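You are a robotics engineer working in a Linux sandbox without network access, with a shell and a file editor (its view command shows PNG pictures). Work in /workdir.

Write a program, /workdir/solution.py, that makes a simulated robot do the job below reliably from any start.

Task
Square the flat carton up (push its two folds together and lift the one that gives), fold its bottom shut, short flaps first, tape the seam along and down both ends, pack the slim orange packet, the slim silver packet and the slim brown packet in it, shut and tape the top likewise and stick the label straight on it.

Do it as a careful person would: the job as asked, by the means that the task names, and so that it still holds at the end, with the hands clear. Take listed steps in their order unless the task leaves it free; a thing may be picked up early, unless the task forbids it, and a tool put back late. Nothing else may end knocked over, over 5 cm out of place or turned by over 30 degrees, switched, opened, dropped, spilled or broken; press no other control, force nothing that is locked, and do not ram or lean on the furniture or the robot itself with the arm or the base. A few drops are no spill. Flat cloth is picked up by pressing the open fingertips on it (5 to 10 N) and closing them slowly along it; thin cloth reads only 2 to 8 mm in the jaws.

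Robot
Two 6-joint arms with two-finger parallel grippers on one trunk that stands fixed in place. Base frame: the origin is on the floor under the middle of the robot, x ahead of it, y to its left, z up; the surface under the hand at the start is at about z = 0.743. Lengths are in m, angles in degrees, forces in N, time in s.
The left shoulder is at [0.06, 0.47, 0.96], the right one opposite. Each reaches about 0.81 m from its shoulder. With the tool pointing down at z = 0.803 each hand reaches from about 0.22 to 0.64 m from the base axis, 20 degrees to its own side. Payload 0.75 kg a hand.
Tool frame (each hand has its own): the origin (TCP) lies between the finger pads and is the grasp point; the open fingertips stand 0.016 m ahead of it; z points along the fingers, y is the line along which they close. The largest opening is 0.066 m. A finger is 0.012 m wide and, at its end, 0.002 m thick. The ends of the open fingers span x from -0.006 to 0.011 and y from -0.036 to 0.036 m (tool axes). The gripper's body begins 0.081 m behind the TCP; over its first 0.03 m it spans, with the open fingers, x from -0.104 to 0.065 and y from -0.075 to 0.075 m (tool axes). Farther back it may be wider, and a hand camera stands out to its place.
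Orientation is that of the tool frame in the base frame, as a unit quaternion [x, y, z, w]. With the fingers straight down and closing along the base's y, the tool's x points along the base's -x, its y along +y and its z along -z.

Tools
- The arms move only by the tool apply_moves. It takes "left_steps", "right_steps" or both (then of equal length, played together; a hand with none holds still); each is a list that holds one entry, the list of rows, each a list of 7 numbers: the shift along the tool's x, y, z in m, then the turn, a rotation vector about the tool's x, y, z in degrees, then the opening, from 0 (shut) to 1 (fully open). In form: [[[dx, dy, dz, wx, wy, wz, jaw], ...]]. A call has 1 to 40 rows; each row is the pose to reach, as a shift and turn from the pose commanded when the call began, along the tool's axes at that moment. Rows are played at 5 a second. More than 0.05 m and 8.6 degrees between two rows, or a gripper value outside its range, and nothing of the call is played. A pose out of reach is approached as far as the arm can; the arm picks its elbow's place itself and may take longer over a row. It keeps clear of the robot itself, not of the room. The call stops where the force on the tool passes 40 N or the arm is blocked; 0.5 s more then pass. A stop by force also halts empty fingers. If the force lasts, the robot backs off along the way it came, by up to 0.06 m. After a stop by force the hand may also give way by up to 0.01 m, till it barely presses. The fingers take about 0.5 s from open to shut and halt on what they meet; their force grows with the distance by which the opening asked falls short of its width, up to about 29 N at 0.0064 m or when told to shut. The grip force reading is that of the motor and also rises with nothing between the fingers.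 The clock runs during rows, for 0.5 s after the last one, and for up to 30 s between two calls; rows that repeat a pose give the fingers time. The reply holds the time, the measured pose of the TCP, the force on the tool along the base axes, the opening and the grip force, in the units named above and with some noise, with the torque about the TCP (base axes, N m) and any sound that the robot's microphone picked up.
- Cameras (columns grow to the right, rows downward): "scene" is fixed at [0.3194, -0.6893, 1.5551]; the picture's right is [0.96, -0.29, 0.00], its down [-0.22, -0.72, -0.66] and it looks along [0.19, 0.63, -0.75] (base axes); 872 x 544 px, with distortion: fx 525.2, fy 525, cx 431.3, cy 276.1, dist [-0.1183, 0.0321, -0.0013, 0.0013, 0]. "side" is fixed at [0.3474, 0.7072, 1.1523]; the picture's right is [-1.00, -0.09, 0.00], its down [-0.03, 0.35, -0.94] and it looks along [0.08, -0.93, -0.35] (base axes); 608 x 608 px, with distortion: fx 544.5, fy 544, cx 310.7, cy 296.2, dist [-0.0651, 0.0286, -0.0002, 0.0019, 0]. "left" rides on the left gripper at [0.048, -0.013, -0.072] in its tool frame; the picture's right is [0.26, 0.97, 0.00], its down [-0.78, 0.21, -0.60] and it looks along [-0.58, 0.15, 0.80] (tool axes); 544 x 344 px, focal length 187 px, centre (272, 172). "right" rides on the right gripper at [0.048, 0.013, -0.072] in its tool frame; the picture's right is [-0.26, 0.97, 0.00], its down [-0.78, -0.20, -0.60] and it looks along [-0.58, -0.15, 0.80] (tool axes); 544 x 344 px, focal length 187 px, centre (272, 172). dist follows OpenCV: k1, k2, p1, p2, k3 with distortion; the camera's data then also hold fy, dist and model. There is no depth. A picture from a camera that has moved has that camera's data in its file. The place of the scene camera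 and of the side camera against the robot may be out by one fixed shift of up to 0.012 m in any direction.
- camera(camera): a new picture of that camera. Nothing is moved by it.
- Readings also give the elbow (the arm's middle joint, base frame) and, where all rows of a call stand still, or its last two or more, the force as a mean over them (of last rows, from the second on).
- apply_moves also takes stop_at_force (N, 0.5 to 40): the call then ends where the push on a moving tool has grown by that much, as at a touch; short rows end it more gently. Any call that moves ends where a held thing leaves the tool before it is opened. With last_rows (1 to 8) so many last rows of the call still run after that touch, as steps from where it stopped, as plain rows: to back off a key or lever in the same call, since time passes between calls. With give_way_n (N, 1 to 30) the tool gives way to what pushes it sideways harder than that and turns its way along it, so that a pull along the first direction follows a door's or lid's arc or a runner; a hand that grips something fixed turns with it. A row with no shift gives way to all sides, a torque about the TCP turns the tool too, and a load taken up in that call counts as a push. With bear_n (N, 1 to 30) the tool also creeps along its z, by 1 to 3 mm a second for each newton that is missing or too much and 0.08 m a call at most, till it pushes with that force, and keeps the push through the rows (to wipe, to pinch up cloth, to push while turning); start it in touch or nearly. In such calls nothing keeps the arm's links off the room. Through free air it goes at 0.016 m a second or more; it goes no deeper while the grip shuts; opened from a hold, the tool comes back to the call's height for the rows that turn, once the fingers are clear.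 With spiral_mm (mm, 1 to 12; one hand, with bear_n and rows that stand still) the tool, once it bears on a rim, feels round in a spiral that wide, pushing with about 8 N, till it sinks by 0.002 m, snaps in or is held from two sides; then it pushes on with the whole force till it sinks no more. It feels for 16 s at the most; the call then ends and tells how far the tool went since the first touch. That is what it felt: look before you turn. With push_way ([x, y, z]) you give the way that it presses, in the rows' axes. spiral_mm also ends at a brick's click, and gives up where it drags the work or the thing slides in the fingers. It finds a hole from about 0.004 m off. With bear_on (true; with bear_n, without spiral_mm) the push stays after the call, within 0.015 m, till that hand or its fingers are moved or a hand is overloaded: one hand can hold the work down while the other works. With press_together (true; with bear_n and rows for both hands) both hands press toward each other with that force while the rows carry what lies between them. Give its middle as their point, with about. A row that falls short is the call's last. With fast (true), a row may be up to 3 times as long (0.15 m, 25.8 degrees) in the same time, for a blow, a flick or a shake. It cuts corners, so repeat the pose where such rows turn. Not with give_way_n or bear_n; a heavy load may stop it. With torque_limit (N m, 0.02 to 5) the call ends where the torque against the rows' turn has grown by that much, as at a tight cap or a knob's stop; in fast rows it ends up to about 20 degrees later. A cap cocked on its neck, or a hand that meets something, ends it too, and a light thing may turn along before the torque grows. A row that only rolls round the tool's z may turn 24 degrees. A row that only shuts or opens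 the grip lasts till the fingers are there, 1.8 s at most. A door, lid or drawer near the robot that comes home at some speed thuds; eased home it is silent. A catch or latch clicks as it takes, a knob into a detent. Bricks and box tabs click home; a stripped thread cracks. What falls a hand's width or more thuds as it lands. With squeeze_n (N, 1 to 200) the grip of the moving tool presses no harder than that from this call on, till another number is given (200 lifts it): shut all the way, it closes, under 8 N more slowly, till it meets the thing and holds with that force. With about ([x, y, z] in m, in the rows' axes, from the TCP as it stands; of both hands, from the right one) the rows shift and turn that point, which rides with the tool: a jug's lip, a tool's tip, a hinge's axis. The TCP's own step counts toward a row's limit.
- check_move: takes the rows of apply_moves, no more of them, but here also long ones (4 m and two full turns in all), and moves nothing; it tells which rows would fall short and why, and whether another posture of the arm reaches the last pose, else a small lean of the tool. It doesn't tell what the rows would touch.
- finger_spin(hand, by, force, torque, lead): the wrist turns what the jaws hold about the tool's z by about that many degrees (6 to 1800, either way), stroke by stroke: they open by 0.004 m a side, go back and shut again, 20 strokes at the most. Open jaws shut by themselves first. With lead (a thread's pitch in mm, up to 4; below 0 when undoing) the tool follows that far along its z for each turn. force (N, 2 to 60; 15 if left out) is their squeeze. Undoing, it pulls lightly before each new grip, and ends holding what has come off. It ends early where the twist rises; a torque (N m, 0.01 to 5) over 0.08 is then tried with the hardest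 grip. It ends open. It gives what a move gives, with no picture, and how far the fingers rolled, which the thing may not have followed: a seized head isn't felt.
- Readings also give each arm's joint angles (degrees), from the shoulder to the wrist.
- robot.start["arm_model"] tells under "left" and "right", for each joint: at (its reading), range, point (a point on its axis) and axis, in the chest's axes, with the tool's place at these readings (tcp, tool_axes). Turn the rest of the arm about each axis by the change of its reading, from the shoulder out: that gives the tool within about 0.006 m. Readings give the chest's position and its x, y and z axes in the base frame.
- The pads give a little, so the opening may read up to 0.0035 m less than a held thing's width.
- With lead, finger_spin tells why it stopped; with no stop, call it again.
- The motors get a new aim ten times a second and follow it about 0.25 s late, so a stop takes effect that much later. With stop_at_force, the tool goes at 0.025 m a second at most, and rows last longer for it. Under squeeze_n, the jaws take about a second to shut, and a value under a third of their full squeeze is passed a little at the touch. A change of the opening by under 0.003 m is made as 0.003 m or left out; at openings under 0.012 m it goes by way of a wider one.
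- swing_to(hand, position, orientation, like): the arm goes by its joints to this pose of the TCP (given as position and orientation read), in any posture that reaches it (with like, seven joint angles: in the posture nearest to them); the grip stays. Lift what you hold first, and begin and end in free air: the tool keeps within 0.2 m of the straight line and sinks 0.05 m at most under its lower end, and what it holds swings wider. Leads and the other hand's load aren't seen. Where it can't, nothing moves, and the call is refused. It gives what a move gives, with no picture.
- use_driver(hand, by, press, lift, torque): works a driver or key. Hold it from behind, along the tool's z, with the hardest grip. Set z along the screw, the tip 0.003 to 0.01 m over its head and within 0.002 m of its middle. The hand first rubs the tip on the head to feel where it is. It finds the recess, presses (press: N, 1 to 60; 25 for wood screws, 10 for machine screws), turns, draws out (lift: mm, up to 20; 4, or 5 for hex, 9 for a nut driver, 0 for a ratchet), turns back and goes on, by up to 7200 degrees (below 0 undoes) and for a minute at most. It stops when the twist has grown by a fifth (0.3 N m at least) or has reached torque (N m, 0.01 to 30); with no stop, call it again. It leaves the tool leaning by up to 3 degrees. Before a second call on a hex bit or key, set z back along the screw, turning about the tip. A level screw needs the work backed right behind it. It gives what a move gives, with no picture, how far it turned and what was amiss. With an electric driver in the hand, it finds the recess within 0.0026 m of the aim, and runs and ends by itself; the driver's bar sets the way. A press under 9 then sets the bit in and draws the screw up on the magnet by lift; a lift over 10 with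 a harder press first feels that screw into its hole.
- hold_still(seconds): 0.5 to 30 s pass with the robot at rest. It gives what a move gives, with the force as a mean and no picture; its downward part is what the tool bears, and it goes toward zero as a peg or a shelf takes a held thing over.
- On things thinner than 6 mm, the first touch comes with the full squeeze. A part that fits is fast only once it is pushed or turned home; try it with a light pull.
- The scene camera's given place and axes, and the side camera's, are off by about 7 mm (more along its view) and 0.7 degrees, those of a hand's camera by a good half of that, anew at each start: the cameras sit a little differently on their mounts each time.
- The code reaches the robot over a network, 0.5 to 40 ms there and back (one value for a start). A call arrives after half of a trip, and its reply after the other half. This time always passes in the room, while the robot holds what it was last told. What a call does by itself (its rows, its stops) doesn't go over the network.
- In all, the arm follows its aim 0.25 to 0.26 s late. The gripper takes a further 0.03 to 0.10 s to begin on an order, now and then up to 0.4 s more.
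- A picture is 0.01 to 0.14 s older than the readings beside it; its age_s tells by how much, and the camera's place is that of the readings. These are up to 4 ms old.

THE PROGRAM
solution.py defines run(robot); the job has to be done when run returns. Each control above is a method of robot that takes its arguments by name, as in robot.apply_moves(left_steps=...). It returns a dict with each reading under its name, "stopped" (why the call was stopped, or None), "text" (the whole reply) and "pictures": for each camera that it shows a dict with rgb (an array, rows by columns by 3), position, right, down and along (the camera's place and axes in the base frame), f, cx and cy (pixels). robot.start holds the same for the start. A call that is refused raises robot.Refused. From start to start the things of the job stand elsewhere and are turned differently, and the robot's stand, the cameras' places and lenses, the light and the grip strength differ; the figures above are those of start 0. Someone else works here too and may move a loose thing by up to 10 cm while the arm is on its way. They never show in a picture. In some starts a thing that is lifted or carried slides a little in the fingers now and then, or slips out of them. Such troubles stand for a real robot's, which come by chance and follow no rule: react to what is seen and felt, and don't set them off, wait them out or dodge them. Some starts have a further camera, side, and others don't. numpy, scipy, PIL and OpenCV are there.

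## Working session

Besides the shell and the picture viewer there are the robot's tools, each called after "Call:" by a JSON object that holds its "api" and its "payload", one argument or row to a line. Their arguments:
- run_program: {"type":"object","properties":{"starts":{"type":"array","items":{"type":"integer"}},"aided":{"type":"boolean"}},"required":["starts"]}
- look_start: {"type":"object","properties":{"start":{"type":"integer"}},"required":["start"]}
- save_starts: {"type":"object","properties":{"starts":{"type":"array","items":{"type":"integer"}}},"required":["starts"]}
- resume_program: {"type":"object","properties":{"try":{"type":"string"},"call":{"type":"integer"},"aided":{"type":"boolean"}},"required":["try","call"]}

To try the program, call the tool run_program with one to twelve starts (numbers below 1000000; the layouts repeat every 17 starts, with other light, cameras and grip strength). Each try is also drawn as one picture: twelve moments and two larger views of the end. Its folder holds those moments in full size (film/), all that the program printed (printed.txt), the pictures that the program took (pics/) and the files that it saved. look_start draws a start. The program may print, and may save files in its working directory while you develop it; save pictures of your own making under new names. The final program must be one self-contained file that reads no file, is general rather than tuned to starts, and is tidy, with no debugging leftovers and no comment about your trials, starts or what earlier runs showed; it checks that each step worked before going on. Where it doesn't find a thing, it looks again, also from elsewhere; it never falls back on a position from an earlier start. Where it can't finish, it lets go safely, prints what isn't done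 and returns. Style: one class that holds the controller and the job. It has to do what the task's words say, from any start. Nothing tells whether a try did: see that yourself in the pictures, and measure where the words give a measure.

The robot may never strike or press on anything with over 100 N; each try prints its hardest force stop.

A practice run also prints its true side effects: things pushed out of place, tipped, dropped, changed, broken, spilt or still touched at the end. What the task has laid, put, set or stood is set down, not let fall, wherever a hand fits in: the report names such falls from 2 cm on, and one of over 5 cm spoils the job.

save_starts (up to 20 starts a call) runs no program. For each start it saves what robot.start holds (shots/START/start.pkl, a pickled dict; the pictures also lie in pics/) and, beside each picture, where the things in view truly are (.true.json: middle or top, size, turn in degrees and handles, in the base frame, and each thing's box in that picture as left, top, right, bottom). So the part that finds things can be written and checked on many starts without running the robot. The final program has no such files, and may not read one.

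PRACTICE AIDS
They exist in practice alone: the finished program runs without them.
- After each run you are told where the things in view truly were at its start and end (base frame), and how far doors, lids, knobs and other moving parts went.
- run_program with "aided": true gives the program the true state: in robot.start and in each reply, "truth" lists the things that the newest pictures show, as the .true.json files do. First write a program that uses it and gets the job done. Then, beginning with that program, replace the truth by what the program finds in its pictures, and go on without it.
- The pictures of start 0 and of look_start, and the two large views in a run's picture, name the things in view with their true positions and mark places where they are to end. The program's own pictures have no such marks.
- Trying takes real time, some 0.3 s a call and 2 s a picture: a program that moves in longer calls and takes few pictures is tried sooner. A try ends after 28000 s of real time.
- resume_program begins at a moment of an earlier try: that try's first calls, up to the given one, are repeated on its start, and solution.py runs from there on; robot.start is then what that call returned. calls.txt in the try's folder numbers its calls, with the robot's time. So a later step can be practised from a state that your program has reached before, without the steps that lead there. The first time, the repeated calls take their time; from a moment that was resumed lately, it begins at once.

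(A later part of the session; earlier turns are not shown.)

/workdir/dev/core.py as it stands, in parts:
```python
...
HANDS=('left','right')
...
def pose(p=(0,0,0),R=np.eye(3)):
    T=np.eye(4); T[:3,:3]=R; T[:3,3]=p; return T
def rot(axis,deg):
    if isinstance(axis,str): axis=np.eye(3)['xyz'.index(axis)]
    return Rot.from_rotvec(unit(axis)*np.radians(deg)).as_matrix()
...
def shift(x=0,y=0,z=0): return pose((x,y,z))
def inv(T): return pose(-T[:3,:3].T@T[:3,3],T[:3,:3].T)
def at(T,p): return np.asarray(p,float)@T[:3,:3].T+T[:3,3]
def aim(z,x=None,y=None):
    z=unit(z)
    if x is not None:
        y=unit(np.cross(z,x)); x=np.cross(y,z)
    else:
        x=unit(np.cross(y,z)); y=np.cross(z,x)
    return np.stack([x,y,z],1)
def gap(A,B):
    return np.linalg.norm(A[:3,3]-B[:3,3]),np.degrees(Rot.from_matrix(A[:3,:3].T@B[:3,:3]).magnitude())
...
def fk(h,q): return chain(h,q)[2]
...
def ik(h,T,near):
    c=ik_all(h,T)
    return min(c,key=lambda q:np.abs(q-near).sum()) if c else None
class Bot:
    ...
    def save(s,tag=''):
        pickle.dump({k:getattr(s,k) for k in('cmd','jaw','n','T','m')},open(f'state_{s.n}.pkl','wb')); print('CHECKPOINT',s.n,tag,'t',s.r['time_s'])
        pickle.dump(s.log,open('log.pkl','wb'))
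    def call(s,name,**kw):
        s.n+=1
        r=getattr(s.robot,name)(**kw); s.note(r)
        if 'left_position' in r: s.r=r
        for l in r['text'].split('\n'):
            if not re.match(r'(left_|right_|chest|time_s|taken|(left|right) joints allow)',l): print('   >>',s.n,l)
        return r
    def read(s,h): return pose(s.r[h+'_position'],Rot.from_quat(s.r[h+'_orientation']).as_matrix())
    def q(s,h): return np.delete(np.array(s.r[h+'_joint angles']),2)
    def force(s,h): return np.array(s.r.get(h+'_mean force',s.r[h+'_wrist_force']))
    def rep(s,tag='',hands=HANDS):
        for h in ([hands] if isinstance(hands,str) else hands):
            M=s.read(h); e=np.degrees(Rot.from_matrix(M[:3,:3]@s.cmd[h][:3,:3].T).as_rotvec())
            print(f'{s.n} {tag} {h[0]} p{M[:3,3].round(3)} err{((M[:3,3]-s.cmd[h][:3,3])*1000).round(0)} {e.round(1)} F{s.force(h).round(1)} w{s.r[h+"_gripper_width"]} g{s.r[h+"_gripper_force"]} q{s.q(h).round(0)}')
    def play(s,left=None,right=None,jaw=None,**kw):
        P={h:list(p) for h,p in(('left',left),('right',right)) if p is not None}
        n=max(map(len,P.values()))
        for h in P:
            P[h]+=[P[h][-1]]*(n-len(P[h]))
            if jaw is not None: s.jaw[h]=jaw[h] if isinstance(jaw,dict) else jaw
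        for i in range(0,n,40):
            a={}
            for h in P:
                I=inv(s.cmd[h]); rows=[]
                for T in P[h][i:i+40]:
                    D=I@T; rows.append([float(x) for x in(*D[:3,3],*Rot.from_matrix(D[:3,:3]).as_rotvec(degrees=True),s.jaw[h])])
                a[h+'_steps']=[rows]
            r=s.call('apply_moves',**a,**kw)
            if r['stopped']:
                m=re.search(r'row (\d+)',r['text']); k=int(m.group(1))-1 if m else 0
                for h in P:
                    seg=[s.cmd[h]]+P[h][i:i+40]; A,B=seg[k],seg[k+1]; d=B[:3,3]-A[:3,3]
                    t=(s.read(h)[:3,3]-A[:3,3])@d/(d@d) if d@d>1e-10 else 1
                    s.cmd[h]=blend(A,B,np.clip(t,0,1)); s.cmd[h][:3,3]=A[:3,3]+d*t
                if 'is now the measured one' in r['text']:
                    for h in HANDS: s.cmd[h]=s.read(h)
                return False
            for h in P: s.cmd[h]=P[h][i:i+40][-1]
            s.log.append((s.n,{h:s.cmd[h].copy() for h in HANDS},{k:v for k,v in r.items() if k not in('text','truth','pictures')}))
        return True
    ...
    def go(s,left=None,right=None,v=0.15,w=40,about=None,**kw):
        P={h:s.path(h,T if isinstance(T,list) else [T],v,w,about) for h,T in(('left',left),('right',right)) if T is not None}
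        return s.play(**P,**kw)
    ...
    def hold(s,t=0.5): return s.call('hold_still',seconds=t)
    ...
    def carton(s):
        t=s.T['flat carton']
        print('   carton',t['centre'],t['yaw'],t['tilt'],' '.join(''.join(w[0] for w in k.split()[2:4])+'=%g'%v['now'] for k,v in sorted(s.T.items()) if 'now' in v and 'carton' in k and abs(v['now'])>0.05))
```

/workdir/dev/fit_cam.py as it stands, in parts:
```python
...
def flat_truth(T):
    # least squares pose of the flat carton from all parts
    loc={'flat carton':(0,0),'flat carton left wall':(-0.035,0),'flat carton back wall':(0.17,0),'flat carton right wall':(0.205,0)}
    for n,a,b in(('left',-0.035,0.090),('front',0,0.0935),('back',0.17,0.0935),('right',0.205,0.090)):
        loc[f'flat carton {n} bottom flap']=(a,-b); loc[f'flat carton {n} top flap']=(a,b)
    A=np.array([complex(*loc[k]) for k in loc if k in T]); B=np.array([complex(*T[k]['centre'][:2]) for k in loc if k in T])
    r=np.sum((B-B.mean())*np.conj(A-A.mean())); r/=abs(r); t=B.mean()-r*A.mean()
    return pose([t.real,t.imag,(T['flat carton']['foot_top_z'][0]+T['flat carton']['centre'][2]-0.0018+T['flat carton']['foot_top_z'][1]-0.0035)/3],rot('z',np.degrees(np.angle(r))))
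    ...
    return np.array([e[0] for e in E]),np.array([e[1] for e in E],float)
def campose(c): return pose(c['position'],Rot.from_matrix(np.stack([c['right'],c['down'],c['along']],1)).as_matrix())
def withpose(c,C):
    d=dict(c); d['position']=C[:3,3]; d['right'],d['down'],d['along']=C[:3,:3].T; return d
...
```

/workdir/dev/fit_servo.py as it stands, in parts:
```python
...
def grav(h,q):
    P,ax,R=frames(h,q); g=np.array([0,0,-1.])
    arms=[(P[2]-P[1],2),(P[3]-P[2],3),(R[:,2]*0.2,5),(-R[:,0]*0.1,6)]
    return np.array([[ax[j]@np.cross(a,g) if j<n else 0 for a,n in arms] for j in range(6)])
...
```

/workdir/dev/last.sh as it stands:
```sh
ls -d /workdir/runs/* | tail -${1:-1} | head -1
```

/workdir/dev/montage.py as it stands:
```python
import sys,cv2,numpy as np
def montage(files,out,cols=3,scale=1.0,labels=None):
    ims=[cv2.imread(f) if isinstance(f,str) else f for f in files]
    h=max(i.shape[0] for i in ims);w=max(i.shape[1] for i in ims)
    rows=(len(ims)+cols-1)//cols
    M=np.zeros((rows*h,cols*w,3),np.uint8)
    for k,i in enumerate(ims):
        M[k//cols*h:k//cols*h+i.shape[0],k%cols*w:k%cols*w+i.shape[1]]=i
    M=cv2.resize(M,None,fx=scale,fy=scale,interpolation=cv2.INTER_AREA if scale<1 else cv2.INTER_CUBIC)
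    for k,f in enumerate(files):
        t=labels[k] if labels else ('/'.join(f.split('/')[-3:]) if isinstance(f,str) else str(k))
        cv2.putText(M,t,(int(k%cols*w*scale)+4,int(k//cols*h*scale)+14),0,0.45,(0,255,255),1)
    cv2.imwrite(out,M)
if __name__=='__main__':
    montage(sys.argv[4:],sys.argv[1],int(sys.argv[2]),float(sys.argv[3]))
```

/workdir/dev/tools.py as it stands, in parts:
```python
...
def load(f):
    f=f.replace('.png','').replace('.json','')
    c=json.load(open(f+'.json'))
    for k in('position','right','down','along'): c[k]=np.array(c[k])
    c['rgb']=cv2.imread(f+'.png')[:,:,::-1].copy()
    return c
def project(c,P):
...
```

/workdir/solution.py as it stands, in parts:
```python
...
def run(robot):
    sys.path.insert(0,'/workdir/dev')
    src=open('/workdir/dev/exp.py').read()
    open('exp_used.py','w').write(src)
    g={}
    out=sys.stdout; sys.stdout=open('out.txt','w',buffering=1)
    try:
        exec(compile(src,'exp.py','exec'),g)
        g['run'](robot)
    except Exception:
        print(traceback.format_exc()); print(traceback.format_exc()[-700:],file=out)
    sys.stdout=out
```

```bash
cd /workdir/dev; cat > fit_cam4.py <<'E'
from fit_cam import *; from fit_servo import grav,frames
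D=pickle.load(open('camfits.pkl','rb'))
def cam_true(h,q,T,C,x):
    M=inv(T)@C
    return pose(x[12:15]*0.001)@fk(h,q+x[:6])@inv(fk(h,q))@T@M@pose(x[6:9]*0.001,Rot.from_rotvec(x[9:12],degrees=True).as_matrix())
if __name__=='__main__':
  cal={}
  for run in sorted({k[0] for k in D}):
    F=flat_truth(load(sorted(glob.glob(run+'/p*.png'))[-1])['truth'])
    OO={h:[o for o in D[run,h] if o['med']<0.35 and len(o['obs'][0])>45] for h in HANDS}
    pri=np.array([2,1,1,5,3,4]+[3,3,6]+[0.4]*3+[10]*3)
    def res(X,per=False):
        out=[]
        for i,h in enumerate(HANDS):
            x=X[15*i:15*i+15]; g=X[30:]
            for o in OO[h]:
                WW,tgt,nn,P,N=o['obs']; P=P.copy()
                P+=N*0.001*np.where(N[:,0]!=0,g[0],np.where(P[:,0]>0.05,g[1],g[2]))[:,None]
                p=at(inv(cam_true(h,o['q'],o['T'],o['C'],x))@F,P)
                out.append(np.sum((p[:,:2]/p[:,2:]*o['f']*(1+g[3+i]*0.01)+[272,172]-tgt)*nn,1))
        if per: return out
        return np.r_[np.hstack(out),X[:15]/pri*0.7,X[15:30]/pri*0.7,X[33:35]*0.7/float(sys.argv[1])]
    X=np.zeros(35)
    for fs in(5,1,0.5): X=least_squares(res,X,loss='cauchy',f_scale=fs,max_nfev=15).x
    print(run,X[30:].round(2))
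    for i,h in enumerate(HANDS): print('  ',h,X[15*i:15*i+15].round(1)); cal[int(run.split('start')[1]),h]=X[15*i:15*i+15]
    print('  ',np.array([np.median(np.abs(r)) for r in res(X,True)]).round(1))
  pickle.dump(cal,open('cal.pkl','wb'))
E
python3 fit_cam4.py 3; python3 fit_cam4.py 0.01
```

```text
/workdir/runs/006_start10 [ 0.9   1.43  1.76 -0.22  0.57]
   left [-0.5  0.   0.   1.9  1.3 -2.  -1.5  2.2  7.1 -0.   0.  -0.   5.3  2.3  0.6]
   right [  1.3   0.1  -0.4  -4.7  -2.6  -4.    2.3   1.6  -3.2  -0.3   0.1   1.2 -12.3   4.6  -1.6]
   [0.2 0.3 0.1 0.2 0.2 0.3 0.2 0.3 0.2 0.1 0.3 0.2 0.1 0.3 0.2 0.1 0.1 0.1 0.1 0.2 0.1 0.1 0.2 0.3 0.2 0.2 0.3 0.2 0.2 0.3 0.4 0.4 0.7 0.4 0.2 0.2 0.3 0.4 0.2 0.1 0.2 0.3 0.4]
/workdir/runs/006_start15 [1.04 1.38 1.53 0.04 0.03]
   left [  1.5   0.5  -0.2  -4.9   0.8   0.5  -1.    2.5 -10.2  -0.1   0.1   0.1   4.3  -3.2  -0.2]
   right [ 0.4  0.4 -0.1 -1.5 -1.3 -3.3 -0.4 -0.3  3.   0.3 -0.3 -0.1 -3.3  0.4  2.6]
   [0.1 0.1 0.2 0.1 0.3 0.2 0.5 0.3 0.2 0.4 0.2 0.2 0.2 0.2 0.3 0.1 0.2 0.2 0.1 0.3 0.2 0.3 0.2 0.1 0.1 0.5 0.2 0.3 0.4 0.3 0.2 0.2 0.4 0.2 0.3 0.8 0.1 0.4 0.6 0.1 0.1 0.1]
/workdir/runs/006_start7 [ 1.47  1.17  1.92 -0.02  0.15]
   left [-0.7 -0.   0.6  3.7  1.1  2.3 -8.9 -1.6 -0.3 -0.4  0.  -0.6 13.5  5.9  4.3]
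   right [ 0.2  0.1  0.3 -1.2 -1.4  3.1  1.1  1.9 -5.8  0.2  0.3  0.1 -3.  -0.1  1.2]
   [0.3 0.5 0.2 0.4 0.3 0.2 0.5 0.2 0.4 0.2 0.3 0.3 0.5 0.3 0.2 0.3 0.4 0.2 0.2 0.5 0.2 0.2 0.5 0.3 0.2 0.2 0.3 0.3 0.3 0.2 0.3 0.2 0.3 0.2 0.2 0.2 0.2 0.3 0.3 0.3 0.4 0.2]
/workdir/runs/006_start10 [ 0.86  1.4   1.76 -0.    0.57]
   left [-0.5  0.   0.   1.9  1.3 -2.  -1.5  2.3  6.7  0.   0.  -0.   5.3  2.4  0.7]
   right [  1.3   0.1  -0.4  -4.7  -2.6  -4.    2.3   1.6  -3.2  -0.3   0.1   1.2 -12.2   4.6  -1.7]
   [0.2 0.3 0.1 0.2 0.2 0.2 0.2 0.3 0.2 0.1 0.2 0.2 0.1 0.3 0.2 0.2 0.1 0.2 0.1 0.2 0.1 0.1 0.2 0.3 0.2 0.2 0.3 0.2 0.2 0.3 0.4 0.4 0.7 0.4 0.2 0.2 0.3 0.4 0.2 0.1 0.2 0.3 0.4]
/workdir/runs/006_start15 [1.06 1.4  1.54 0.   0.  ]
   left [  1.5   0.5  -0.2  -4.9   0.8   0.5  -1.    2.5 -10.1  -0.1   0.1   0.1   4.3  -3.2  -0.2]
   right [ 0.4  0.4 -0.1 -1.5 -1.3 -3.3 -0.4 -0.3  3.   0.3 -0.3 -0.1 -3.3  0.4  2.6]
   [0.1 0.1 0.2 0.1 0.3 0.2 0.5 0.3 0.2 0.4 0.2 0.2 0.2 0.2 0.3 0.1 0.2 0.2 0.1 0.3 0.2 0.3 0.2 0.1 0.1 0.5 0.2 0.3 0.4 0.3 0.2 0.2 0.4 0.2 0.3 0.8 0.1 0.4 0.6 0.1 0.1 0.1]
/workdir/runs/006_start7 [ 1.48  1.17  1.91 -0.    0.  ]
   left [-0.7 -0.   0.6  3.7  1.1  2.2 -8.9 -1.6 -0.4 -0.4  0.  -0.6 13.5  5.9  4.3]
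   right [ 0.2  0.1  0.3 -1.2 -1.4  3.1  1.2  1.9 -5.5  0.2  0.3  0.1 -2.9 -0.   1.1]
   [0.3 0.5 0.2 0.4 0.3 0.2 0.5 0.2 0.4 0.2 0.3 0.3 0.5 0.3 0.2 0.3 0.4 0.2 0.2 0.5 0.2 0.2 0.5 0.3 0.2 0.2 0.3 0.3 0.3 0.2 0.3 0.2 0.3 0.2 0.2 0.2 0.2 0.3 0.2 0.3 0.4 0.2]
```

```bash
cd /workdir/dev; cat > t1.py <<'E'
from fit_cam4 import *
cal=pickle.load(open('cal.pkl','rb'))
ims=[]
for s in(7,10,15):
  for h in HANDS:
    cs=[load(f) for f in sorted(glob.glob(f'/workdir/runs/006_start{s}/p*{h}*.png'))]
    im=np.percentile([c['rgb'] for c in cs],75,axis=0)[:,:,::-1]; im=(255*(im/255)**0.6).astype(np.uint8)
    im=cv2.resize(im,None,fx=2,fy=2,interpolation=cv2.INTER_CUBIC)
    c=cs[0]; x=cal[s,h]; M=inv(np.array(c['tcp'][h]))@campose(c)
    for MM,col in((M,(255,0,0)),(M@pose(x[6:9]*0.001,Rot.from_rotvec(x[9:12],degrees=True).as_matrix()),(0,0,255))):
        for u in project(withpose(c,MM),[(a,b,0.016) for a in(-0.003,0.003) for b in(-0.034,0.034)]): cv2.circle(im,tuple(int(2*k) for k in u),2,col,-1)
    ims.append(im[180:520,300:830])
    print(s,h,M[:3,3],Rot.from_matrix(M[:3,:3]).as_rotvec(degrees=True),c['f'])
montage(ims,'/workdir/v/a.png',2,1.0)
E
python3 t1.py
```

```text
7 left [ 0.0485 -0.0131 -0.0727] [-31.0403 -23.9506  72.3808] 186.7
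7 right [ 0.049   0.0131 -0.0719] [-25.7185 -33.4301 100.7534] 186.7
10 left [ 0.0485 -0.0131 -0.0729] [-31.203  -24.1135  72.3428] 186.7
10 right [ 0.049   0.0131 -0.0721] [-25.7393 -33.3502 100.8921] 186.7
15 left [ 0.0487 -0.0129 -0.0727] [-31.2448 -24.0632  72.3422] 186.7
15 right [ 0.0494  0.0133 -0.0719] [-25.6835 -33.3257 100.6962] 186.7
```

View /workdir/v/a.png

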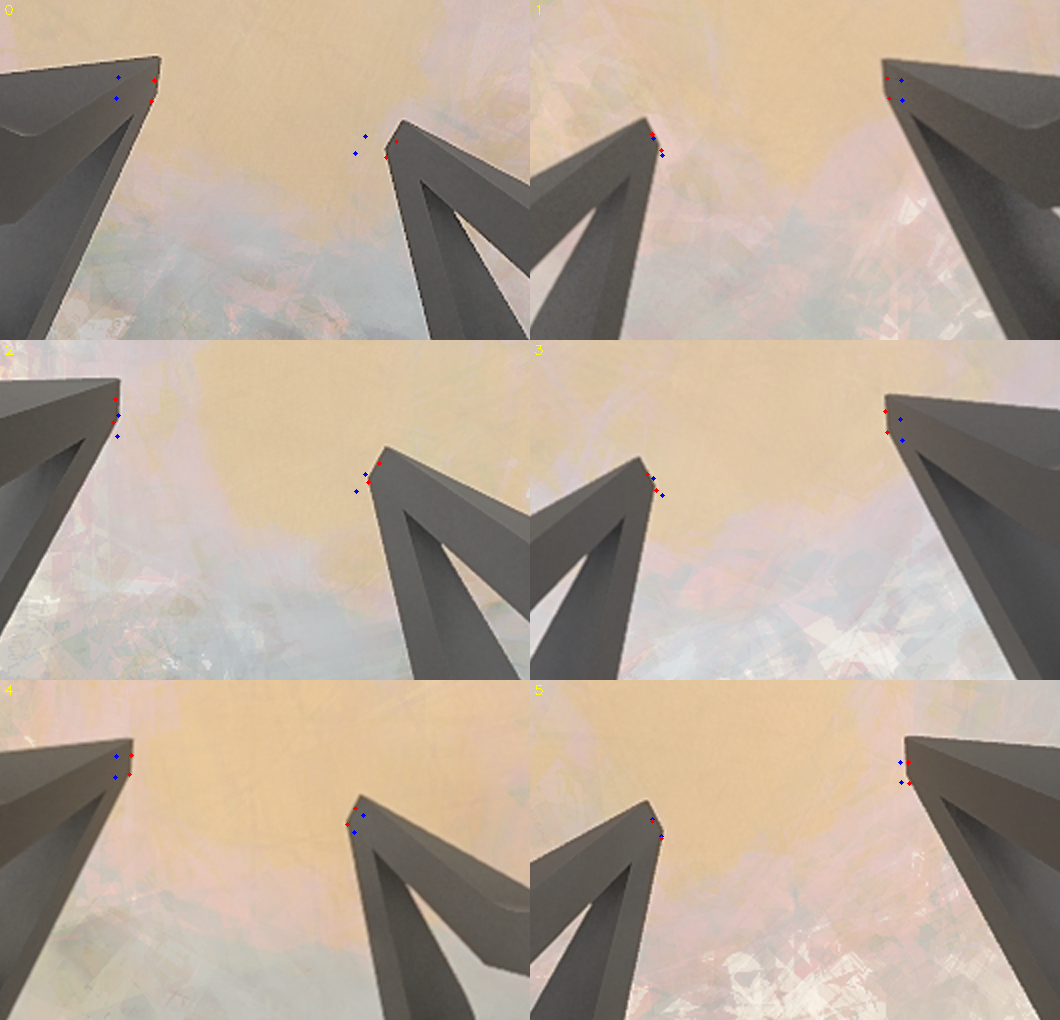

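```bash
cd /workdir
cat > dev/core2.py <<'E'
from core import *
from fit_servo import grav,frames
Z=np.array([0,0,1.])
FRIC=np.array([.2,.68,.47,.24,.18,.35])
SAG=np.array([[0,0,0,0],[3.3,1.7,1.0,0.2],[0,1.7,0.7,0],[0,0,2.5,1.3],[0,0,1.6,0.6],[0,0,0,-0.8]])
def sag(h,q): return (grav(h,q)*SAG).sum(1)
def mount(x): return pose(x[6:9]*0.001,Rot.from_rotvec(x[9:12],degrees=True).as_matrix())
class Bot2(Bot):
    KEEP=('cmd','jaw','n','T','m','cal','goal','qg','dirn','bias')
    def __init__(s,robot,start=None,state=None):
        if start is not None:
            C=pickle.load(open('/workdir/dev/cal.pkl','rb')); s.cal={h:C[start,h] for h in HANDS}
        Bot.__init__(s,robot,state and '/workdir/runs/%s/state_%d.pkl'%state)
        if not state:
            s.qg={h:s.q(h)+s.cal[h][:6] for h in HANDS}; s.goal={h:s.true(h) for h in HANDS}
            s.dirn={h:np.zeros(6) for h in HANDS}; s.bias={h:np.zeros(6) for h in HANDS}
    def save(s,tag=''):
        pickle.dump({k:getattr(s,k) for k in s.KEEP},open(f'state_{s.n}.pkl','wb')); print('CHECKPOINT',s.n,tag,'t',s.r['time_s'])
    def tfk(s,h,q): return pose(s.cal[h][12:]*0.001)@fk(h,q)
    def tik(s,h,T,near=None): return ik(h,pose(-s.cal[h][12:]*0.001)@T,s.qg[h] if near is None else np.array(near))
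    def true(s,h): return s.tfk(h,s.q(h)+s.cal[h][:6])
    def rep(s,tag='',hands=HANDS):
        for h in ([hands] if isinstance(hands,str) else hands):
            M=s.true(h); e=np.degrees(Rot.from_matrix(M[:3,:3]@s.goal[h][:3,:3].T).as_rotvec())
            f=lambda a,k=0:','.join('%.*f'%(k,x) for x in a)
            print(f'{s.n} {tag} {h[0]} p {f(M[:3,3],3)} e {f((M[:3,3]-s.goal[h][:3,3])*1000)} r {f(e,1)} F {f(s.force(h))} w {s.r[h+"_gripper_width"]*1000:.1f} q {f(s.q(h))}')
    def order(s,h,q):
        s.dirn[h]=np.clip(s.dirn[h]+(q-s.qg[h])/0.15,-1,1); s.qg[h]=q
        return fk(h,q-s.cal[h][:6]-sag(h,q)+FRIC*s.dirn[h]+s.bias[h])
    def play(s,left=None,right=None,**kw):
        P={}
        for h,Ts in(('left',left),('right',right)):
            if Ts is None: continue
            P[h]=[]
            for T in Ts:
                q=s.tik(h,T)
                if q is None or np.abs(q-s.qg[h]).max()>40: raise RuntimeError(f'no ik {h} {T[:3,3]} {s.qg[h]} {q}')
                P[h].append(s.order(h,q))
            s.goal[h]=Ts[-1]
        ok=Bot.play(s,**P,**kw)
        if not ok:
            for h in HANDS:
                q=ik(h,s.cmd[h],s.q(h)); s.qg[h]=q+s.cal[h][:6]+sag(h,q)-FRIC*s.dirn[h]-s.bias[h]; s.goal[h]=s.tfk(h,s.qg[h])
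        return ok
    def path(s,h,Ts,v=0.15,w=35,about=None):
        keep=s.cmd[h]; s.cmd[h]=s.goal[h]; out=Bot.path(s,h,Ts,v,min(w,35),about); s.cmd[h]=keep; return out
    def settle(s,*hands,n=1):
        for _ in range(n):
            for h in hands:
                e=s.qg[h]-s.q(h)-s.cal[h][:6]; d=np.where(np.abs(e)>0.15,np.sign(e),s.dirn[h])
                s.bias[h]=s.bias[h]+np.where(np.abs(e)>0.1,e*0.9,0); s.dirn[h]=d
            s.play(**{h:[s.goal[h]] for h in hands})
    def swing(s,h,T,near=None):
        q=s.tik(h,T,near)
        if q is None: raise RuntimeError(f'no ik {h} {T[:3,3]}')
        C=s.order(h,q); s.goal[h]=T
        Bot.swing(s,h,C,q)
    def grip(s,h,j,rows=1,**kw): return s.play(**{h:[s.goal[h]]*rows},jaw=j,**kw)
    def pic(s,*cams,tag=''):
        import json
        for c in cams:
            p=Bot.pic(s,c,tag=tag); f=f'p{s.n:03d}_{c}_{tag}.json'; d=json.load(open(f)); d['raw']={k:d[k] for k in('position','right','down','along')}
            d['true']={h:s.true(h).tolist() for h in HANDS}
            if c in HANDS:
                C=pose(p['position'],Rot.from_matrix(np.stack([p['right'],p['down'],p['along']],1)).as_matrix())
                C=s.true(c)@inv(fk(c,s.q(c)))@C@mount(s.cal[c])
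                d['position']=C[:3,3].tolist(); d['right'],d['down'],d['along']=C[:3,:3].T.tolist()
            json.dump(d,open(f,'w'))
E
cat > dev/exp.py <<'E'
from core2 import *
from fit_cam import flat_truth
def run(robot):
    b=Bot2(robot,10); T=b.T
    F=flat_truth(T); c=F[:3,3]; u=F[:3,0]; v=F[:3,1]; b.m.update(F=F)
    # look at the right gripper with the left camera
    b.swing('left',pose([0.33,0.06,0.97],aim([0,-0.7,-0.7],x=[0,-1,1])),near=[40,0,120,0,30,170]) if 0 else None
    b.swing('left',pose([0.33,0.07,1.02],aim([0,-0.75,-0.66],x=[0,1,-1])))
    for a in(0,-90):
        b.swing('right',pose([0.36,-0.06,0.93],rot('z',a)@aim(-Z,x=[-1,0,0]))); b.rep(); b.pic('left')
    b.swing('left',pose([0.33,0.2,1.0],aim(-Z,x=[-1,0,0])))
    g=np.array([0.498,-0.405,0.745])
    for p,z in(([0.02,0,0.17],[-0.3,0,-1]),([0.13,0.0,0.09],[-0.3,0,-1]),([0.135,0.05,0.075],[-0.3,-0.3,-1]),([-0.05,-0.02,0.10],[-0.2,0,-1])):
        b.swing('right',pose(g+p+[0,0,0.05],aim(z,x=[-1,0,0]))); b.go(right=pose(g+p,aim(z,x=[-1,0,0]))); b.rep('','right'); b.pic('right'); print(T.get('red tape gun'))
    def tip(a,z,lean,y=0):
        d=-Z*np.cos(np.radians(lean))-u*np.sin(np.radians(lean))
        return pose(c+u*a+Z*z,aim(d,x=-v))@shift(-0.003,-y,-0.016)
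    b.go(right=shift(0,0,0.05)@b.goal['right'])
    b.swing('right',tip(0.30,0.12,18,-0.033)); b.swing('left',tip(-0.135,0.10,-30))
    b.go(left=tip(-0.124,0.02,-30),right=tip(0.297,0.03,18,-0.033),jaw={'left':0,'right':1}); b.rep()
    b.settle('left','right'); b.rep()
    b.go(left=tip(-0.124,0.001,-30),right=tip(0.297,0.009,18,-0.033),v=0.04); b.rep()
    b.pic('left','right'); b.save()
    for k in range(1,9):
        b.go(left=tip(-0.124+k*0.003,0.001,-30),right=tip(0.290-k*0.005,0.009+k*0.004,18,-0.033),v=0.04); b.rep(); b.carton()
        if T['flat carton back wall']['now']<174: break
    b.save()
    def arc(a,push): return tip(0.12+0.17*np.cos(np.radians(a))-push,0.003+0.17*np.sin(np.radians(a))-push*0.1,18+max(0,a-20)*0.35,-0.033)
    for a0,a1 in((12,30),(30,60),(60,81),(81,96)):
        b.go(left=tip(-0.12,0.001,-30),right=[arc(a,0.012) for a in np.arange(a0+3,a1+1,3)],v=0.06); b.rep(a1); b.carton()
    b.pic('scene','right','left'); b.save()
    for a in(90,80,70,60,50): b.go(right=arc(a,0.003),v=0.06); b.rep(a,'right'); b.carton()
    b.hold(5); b.pic('scene'); b.carton(); b.save()
E
```

```text
(no output)
```

Call:
{"api": "run_program", "payload": {
  "starts": [10],
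  "aided": true
}}

```text
start 10: the program ran to its end; ended at 11 s after 9 calls; force stops 0; side effects: none; picture: runs/007_start10/film.png
truly, at the start (base frame, m): flat carton middle [0.413, 0.0, 0.746], turned -82.0 degrees; slim orange packet middle [0.299, 0.311, 0.756], turned 91.0 degrees; flat carton inside top [0.369, -0.006, 0.833], turned -82.0 degrees; slim silver packet middle [0.405, 0.243, 0.756], turned -92.0 degrees; slim brown packet middle [0.491, 0.248, 0.756], turned -85.0 degrees; label middle [0.588, 0.278, 0.82], turned -69.0 degrees; flat carton left bottom flap middle [0.319, 0.022, 0.753], turned to 0.0 degrees (shut 90.0, open 0.0); flat carton front bottom flap middle [0.32, -0.013, 0.746], turned to 0.0 degrees (shut 90.0, open 0.0); flat carton left wall middle [0.408, 0.035, 0.753], turned to 2.0 degrees (shut 90.0, open 0.0); flat carton back bottom flap middle [0.344, -0.181, 0.756], turned to 0.0 degrees (shut 90.0, open 0.0); flat carton back wall middle [0.437, -0.168, 0.756], turned to 178.0 degrees (shut 90.0, open 0.0); flat carton left top flap middle [0.497, 0.047, 0.753], turned to 0.0 degrees (shut 90.0, open 0.0); flat carton front top flap middle [0.506, 0.013, 0.746], turned to 0.0 degrees (shut 90.0, open 0.0); flat carton right bottom flap middle [0.352, -0.215, 0.749], turned to -0.0 degrees (shut 90.0, open 0.0); flat carton right wall middle [0.441, -0.203, 0.749], turned to 2.0 degrees (shut 90.0, open 0.0); flat carton back top flap middle [0.529, -0.155, 0.756], turned to 0.0 degrees (shut 90.0, open 0.0)
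truly, at the end (base frame, m): flat carton middle [0.413, 0.0, 0.746], turned -82.0 degrees; slim orange packet middle [0.299, 0.311, 0.756], turned 91.0 degrees; flat carton inside top [0.369, -0.006, 0.833], turned -82.0 degrees; slim silver packet middle [0.405, 0.243, 0.756], turned -92.0 degrees; slim brown packet middle [0.491, 0.248, 0.756], turned -85.0 degrees; label middle [0.588, 0.278, 0.82], turned -69.0 degrees; red tape gun middle [0.498, -0.405, 0.774], turned 2.0 degrees; flat carton right top flap middle [0.531, -0.19, 0.749], turned to -0.0 degrees (shut 90.0, open 0.0); flat carton right wall middle [0.441, -0.203, 0.749], turned to 2.0 degrees (shut 90.0, open 0.0); flat carton back top flap middle [0.529, -0.155, 0.756], turned to 0.0 degrees (shut 90.0, open 0.0); flat carton back wall middle [0.437, -0.168, 0.756], turned to 178.0 degrees (shut 90.0, open 0.0); flat carton left bottom flap middle [0.319, 0.022, 0.753], turned to 0.0 degrees (shut 90.0, open 0.0); flat carton right bottom flap middle [0.352, -0.215, 0.749], turned to -0.0 degrees (shut 90.0, open 0.0); flat carton left wall middle [0.408, 0.035, 0.753], turned to 2.0 degrees (shut 90.0, open 0.0); flat carton back bottom flap middle [0.344, -0.181, 0.756], turned to 0.0 degrees (shut 90.0, open 0.0); flat carton front bottom flap middle [0.32, -0.013, 0.746], turned to 0.0 degrees (shut 90.0, open 0.0)
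truly, parts that move: flat carton left bottom flap turns from 90 (shut) to 0 (open) degrees: 0 at the start, 0 to 0 on the way, 0 at the end; flat carton front bottom flap turns from 90 (shut) to 0 (open) degrees: 0 at the start, 0 to 0 on the way, 0 at the end; flat carton left wall turns from 90 (shut) to 0 (open) degrees: 2 at the start, 2 to 2 on the way, 2 at the end; flat carton back bottom flap turns from 90 (shut) to 0 (open) degrees: 0 at the start, 0 to 0 on the way, 0 at the end; flat carton back wall turns from 90 (shut) to 0 (open) degrees: 178 at the start, 178 to 178 on the way, 178 at the end; flat carton left top flap turns from 90 (shut) to 0 (open) degrees: 0 at the start, 0 to 0 on the way, 0 at the end; flat carton front top flap turns from 90 (shut) to 0 (open) degrees: 0 at the start, 0 to 0 on the way, 0 at the end; flat carton right bottom flap turns from 90 (shut) to 0 (open) degrees: -0 at the start, -0 to -0 on the way, -0 at the end
Traceback (most recent call last):
  File "solution.py", line 10, in run
    g['run'](robot)
    ~~~~~~~~^^^^^^^
  File "exp.py", line 14, in run
    b.swing('right',pose(g+p+[0,0,0.05],aim(z,x=[-1,0,0]))); b.go(right=pose(g+p,aim(z,x=[-1,0,0]))); b.rep('','right'); b.pic('right'); print(T.get('red tape gun'))
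    ~~~~~~~^^^^^^^^^^^^^^^^^^^^^^^^^^^^^^^^^^^^^^^^^^^^^^^^
  File "/workdir/dev/core2.py", line 55, in swing
    if q is None: raise RuntimeError(f'no ik {h} {T[:3,3]}')
                  ^^^^^^^^^^^^^^^^^^^^^^^^^^^^^^^^^^^^^^^^^^
RuntimeError: no ik right [ 0.628 -0.405  0.885]
```

```bash
cd /workdir; R=$(dev/last.sh); echo $R; cat $R/out.txt | cut -c1-220; ls $R/*.png
```

```text
/workdir/runs/007_start10
2  l p 0.331,0.070,1.019 e 1,0,-1 r -0.0,-0.1,0.1 F 1,-1,1 w 66.0 q 44,5,105,49,43,-74
2  r p 0.362,-0.060,0.933 e 2,-0,3 r 0.1,-0.2,0.1 F 1,1,1 w 66.0 q 51,33,65,5,84,56
4  l p 0.331,0.070,1.019 e 1,0,-1 r -0.0,-0.1,0.1 F 0,-0,1 w 66.0 q 44,5,105,49,43,-74
4  r p 0.360,-0.061,0.929 e 0,-1,-1 r 0.0,0.1,0.0 F 0,0,1 w 66.0 q 51,33,66,5,84,146
8  r p 0.518,-0.405,0.917 e -0,0,2 r 0.2,0.1,0.1 F 2,0,2 w 66.0 q 5,39,60,7,100,10
{'name': 'red tape gun', 'centre': [0.498, -0.405, 0.774], 'size': [0.307, 0.125, 0.058], 'yaw': 2.0, 'tilt': 0, 'foot_top_z': [0.745, 0.803], 'handles': [[0.406, -0.426, 0.774]]}
Traceback (most recent call last):
  File "solution.py", line 10, in run
    g['run'](robot)
    ~~~~~~~~^^^^^^^
  File "exp.py", line 14, in run
    b.swing('right',pose(g+p+[0,0,0.05],aim(z,x=[-1,0,0]))); b.go(right=pose(g+p,aim(z,x=[-1,0,0]))); b.rep('','right'); b.pic('right'); print(T.get('red tape gun'))
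    ~~~~~~~^^^^^^^^^^^^^^^^^^^^^^^^^^^^^^^^^^^^^^^^^^^^^^^^
  File "/workdir/dev/core2.py", line 55, in swing
    if q is None: raise RuntimeError(f'no ik {h} {T[:3,3]}')
                  ^^^^^^^^^^^^^^^^^^^^^^^^^^^^^^^^^^^^^^^^^^
RuntimeError: no ik right [ 0.628 -0.405  0.885]

/workdir/runs/007_start10/film.png
/workdir/runs/007_start10/p003_left_.png
/workdir/runs/007_start10/p005_left_.png
/workdir/runs/007_start10/p009_right_.png
```

```bash
cd /workdir; cat > dev/dry.py <<'E'
"""kinematic dry run of dev/exp.py: dry.py START [state.pkl]"""
import sys,os,json,glob; sys.path.insert(0,'/workdir/dev')
from core import *
class Fake:
    class Refused(Exception): pass
    dry=True
    def __init__(s,start,state=None):
        s.start=pickle.load(open(f'/workdir/shots/{start%17}/start.pkl','rb')); T={}
        for f in glob.glob(f'/workdir/shots/{start%17}/pics/*.true.json'):
            for t in json.load(open(f))['things']: T[t['name']]=t
        s.q={h:np.delete(s.start[h+'_joint angles'],2) for h in HANDS}; s.cmd={h:fk(h,s.q[h]) for h in HANDS}; s.jaw={h:1 for h in HANDS}; s.t=0
        if state:
            d=pickle.load(open(state,'rb')); T=d['T']; s.cmd=dict(d['cmd']); s.q={h:ik(h,s.cmd[h],d['qg'][h]) for h in HANDS}
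        s.T=list(T.values()); s.pics=s.start['pictures']; s.start.update(s.reply()); s.start['pictures']=s.pics
    def reply(s):
        r=dict(stopped=None,text='time_s',time_s=round(s.t,1),truth=s.T,pictures={})
        for h in HANDS:
            r[h+'_position']=s.cmd[h][:3,3].tolist(); r[h+'_orientation']=Rot.from_matrix(s.cmd[h][:3,:3]).as_quat().tolist(); r[h+'_joint angles']=np.insert(s.q[h],2,0).tolist()
            r[h+'_wrist_force']=[0,0,0]; r[h+'_ft_torque']=[0,0,0]; r[h+'_gripper_width']=s.jaw[h]*0.066; r[h+'_gripper_force']=0
        return r
    def apply_moves(s,**kw):
        for h in HANDS:
            if h+'_steps' not in kw: continue
            A=P=s.cmd[h]; rows=kw[h+'_steps'][0]; assert len(rows)<=40
            for r in rows:
                T=A@pose(r[:3],Rot.from_rotvec(r[3:6],degrees=True).as_matrix()); d,a=gap(P,T); P=T
                if (d>0.05 or a>8.6) and not kw.get('fast'): raise s.Refused(f'row too long {d} {a}')
                q=ik(h,T,s.q[h])
                if q is None: raise s.Refused('cmd out of reach')
                s.q[h]=q; s.jaw[h]=r[6]
            s.cmd[h]=P
        s.t+=0.5+0.2*len(rows); return s.reply()
    def swing_to(s,hand,position,orientation,like):
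        s.cmd[hand]=pose(position,Rot.from_quat(orientation).as_matrix()); s.q[hand]=ik(hand,s.cmd[hand],np.delete(like,2)); s.t+=2; return s.reply()
    def hold_still(s,seconds): s.t+=seconds; return s.reply()
    def camera(s,camera): return dict(text='taken',stopped=None,pictures={camera:s.pics[camera]},truth=s.T)
if __name__=='__main__':
    src=open('/workdir/dev/exp.py').read()
    m=re.search(r"state=\('(\w+)',(\d+)\)",src)
    start=int(m.group(1).split('start')[1]) if m else int(re.search(r'Bot2\(robot,(\d+)',src).group(1))
    os.system('rm -rf /tmp/dry; mkdir -p /tmp/dry'); os.chdir('/tmp/dry')
    out=sys.stdout; sys.stdout=open('out.txt','w',buffering=1)
    g={}; exec(compile(src,'/workdir/dev/exp.py','exec'),g); f=Fake(start,m and f'/workdir/runs/{m.group(1)}/state_{m.group(2)}.pkl'); g['run'](f); print('dry ok',round(f.t),file=out)
E
python3 - <<'E'
s=open('/workdir/dev/exp.py').read()
s=s.replace("([0.02,0,0.17],[-0.3,0,-1]),([0.13,0.0,0.09],[-0.3,0,-1]),([0.135,0.05,0.075],[-0.3,-0.3,-1])","([0.135,0.0,0.09],[-0.05,0,-1]),([0.13,0.05,0.075],[0,-0.3,-1])")
s=s[:s.index("    # look at")]+s[s.index("    g=np.array"):]
open('/workdir/dev/exp.py','w').write(s)
E
python3 dev/dry.py 2>&1 | tail -3
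```

```text
    if q is None: raise RuntimeError(f'no ik {h} {T[:3,3]}')
                  ^^^^^^^^^^^^^^^^^^^^^^^^^^^^^^^^^^^^^^^^^^
RuntimeError: no ik right [ 0.633 -0.405  0.885]
```

```bash
cd /workdir; sed -i 's/(\[0.135,0.0,0.09\],\[-0.05,0,-1\]),(\[0.13,0.05,0.075\],\[0,-0.3,-1\])/([0.15,0.0,0.085],[0.2,0,-1]),([0.14,0.04,0.09],[0.2,-0.3,-1])/' dev/exp.py; python3 dev/dry.py 2>&1 | tail -3
```

```text
dry ok 41
```

Call:
{"api": "run_program", "payload": {
  "starts": [10],
  "aided": true
}}

```text
start 10: the program ran to its end; ended at 39 s after 39 calls; force stops 0; side effects: none; picture: runs/008_start10/film.png
truly, at the start (base frame, m): flat carton middle [0.413, 0.0, 0.746], turned -82.0 degrees; slim orange packet middle [0.299, 0.311, 0.756], turned 91.0 degrees; flat carton inside top [0.369, -0.006, 0.833], turned -82.0 degrees; slim silver packet middle [0.405, 0.243, 0.756], turned -92.0 degrees; slim brown packet middle [0.491, 0.248, 0.756], turned -85.0 degrees; label middle [0.588, 0.278, 0.82], turned -69.0 degrees; flat carton left bottom flap middle [0.319, 0.022, 0.753], turned to 0.0 degrees (shut 90.0, open 0.0); flat carton front bottom flap middle [0.32, -0.013, 0.746], turned to 0.0 degrees (shut 90.0, open 0.0); flat carton left wall middle [0.408, 0.035, 0.753], turned to 2.0 degrees (shut 90.0, open 0.0); flat carton back bottom flap middle [0.344, -0.181, 0.756], turned to 0.0 degrees (shut 90.0, open 0.0); flat carton back wall middle [0.437, -0.168, 0.756], turned to 178.0 degrees (shut 90.0, open 0.0); flat carton left top flap middle [0.497, 0.047, 0.753], turned to 0.0 degrees (shut 90.0, open 0.0); flat carton front top flap middle [0.506, 0.013, 0.746], turned to 0.0 degrees (shut 90.0, open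 0.0); flat carton right bottom flap middle [0.352, -0.215, 0.749], turned to -0.0 degrees (shut 90.0, open 0.0); flat carton right wall middle [0.441, -0.203, 0.749], turned to 2.0 degrees (shut 90.0, open 0.0); flat carton back top flap middle [0.529, -0.155, 0.756], turned to 0.0 degrees (shut 90.0, open 0.0)
truly, at the end (base frame, m): flat carton middle [0.416, -0.019, 0.746], turned -82.0 degrees; slim orange packet middle [0.299, 0.311, 0.756], turned 91.0 degrees; flat carton inside top [0.372, -0.025, 0.833], turned -82.0 degrees; slim silver packet middle [0.405, 0.243, 0.756], turned -92.0 degrees; slim brown packet middle [0.491, 0.248, 0.756], turned -85.0 degrees; label middle [0.588, 0.278, 0.82], turned -69.0 degrees; flat carton left wall middle [0.411, 0.016, 0.753], turned to 2.0 degrees (shut 90.0, open 0.0); flat carton left top flap middle [0.5, 0.029, 0.753], turned to 0.0 degrees (shut 90.0, open 0.0); flat carton left bottom flap middle [0.322, 0.003, 0.753], turned to 0.0 degrees (shut 90.0, open 0.0); flat carton back wall middle [0.44, -0.187, 0.756], turned to 178.0 degrees (shut 90.0, open 0.0); flat carton right wall middle [0.445, -0.222, 0.749], turned to 2.0 degrees (shut 90.0, open 0.0); flat carton front top flap middle [0.509, -0.005, 0.746], turned to 0.0 degrees (shut 90.0, open 0.0); flat carton front bottom flap middle [0.323, -0.032, 0.746], turned to 0.0 degrees (shut 90.0, open 0.0); flat carton back top flap middle [0.533, -0.174, 0.756], turned to 0.0 degrees (shut 90.0, open 0.0); flat carton back bottom flap middle [0.347, -0.2, 0.756], turned to 0.0 degrees (shut 90.0, open 0.0); flat carton right bottom flap middle [0.356, -0.234, 0.749], turned to -0.0 degrees (shut 90.0, open 0.0)
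truly, parts that move: flat carton left bottom flap turns from 90 (shut) to 0 (open) degrees: 0 at the start, 0 to 0 on the way, 0 at the end; flat carton front bottom flap turns from 90 (shut) to 0 (open) degrees: 0 at the start, 0 to 0 on the way, 0 at the end; flat carton left wall turns from 90 (shut) to 0 (open) degrees: 2 at the start, 2 to 2 on the way, 2 at the end; flat carton back bottom flap turns from 90 (shut) to 0 (open) degrees: 0 at the start, 0 to 0 on the way, 0 at the end; flat carton back wall turns from 90 (shut) to 0 (open) degrees: 178 at the start, 178 to 178 on the way, 178 at the end; flat carton left top flap turns from 90 (shut) to 0 (open) degrees: 0 at the start, 0 to 0 on the way, 0 at the end; flat carton front top flap turns from 90 (shut) to 0 (open) degrees: 0 at the start, 0 to 0 on the way, 0 at the end; flat carton right bottom flap turns from 90 (shut) to 0 (open) degrees: -0 at the start, -0 to -0 on the way, -0 at the end
```

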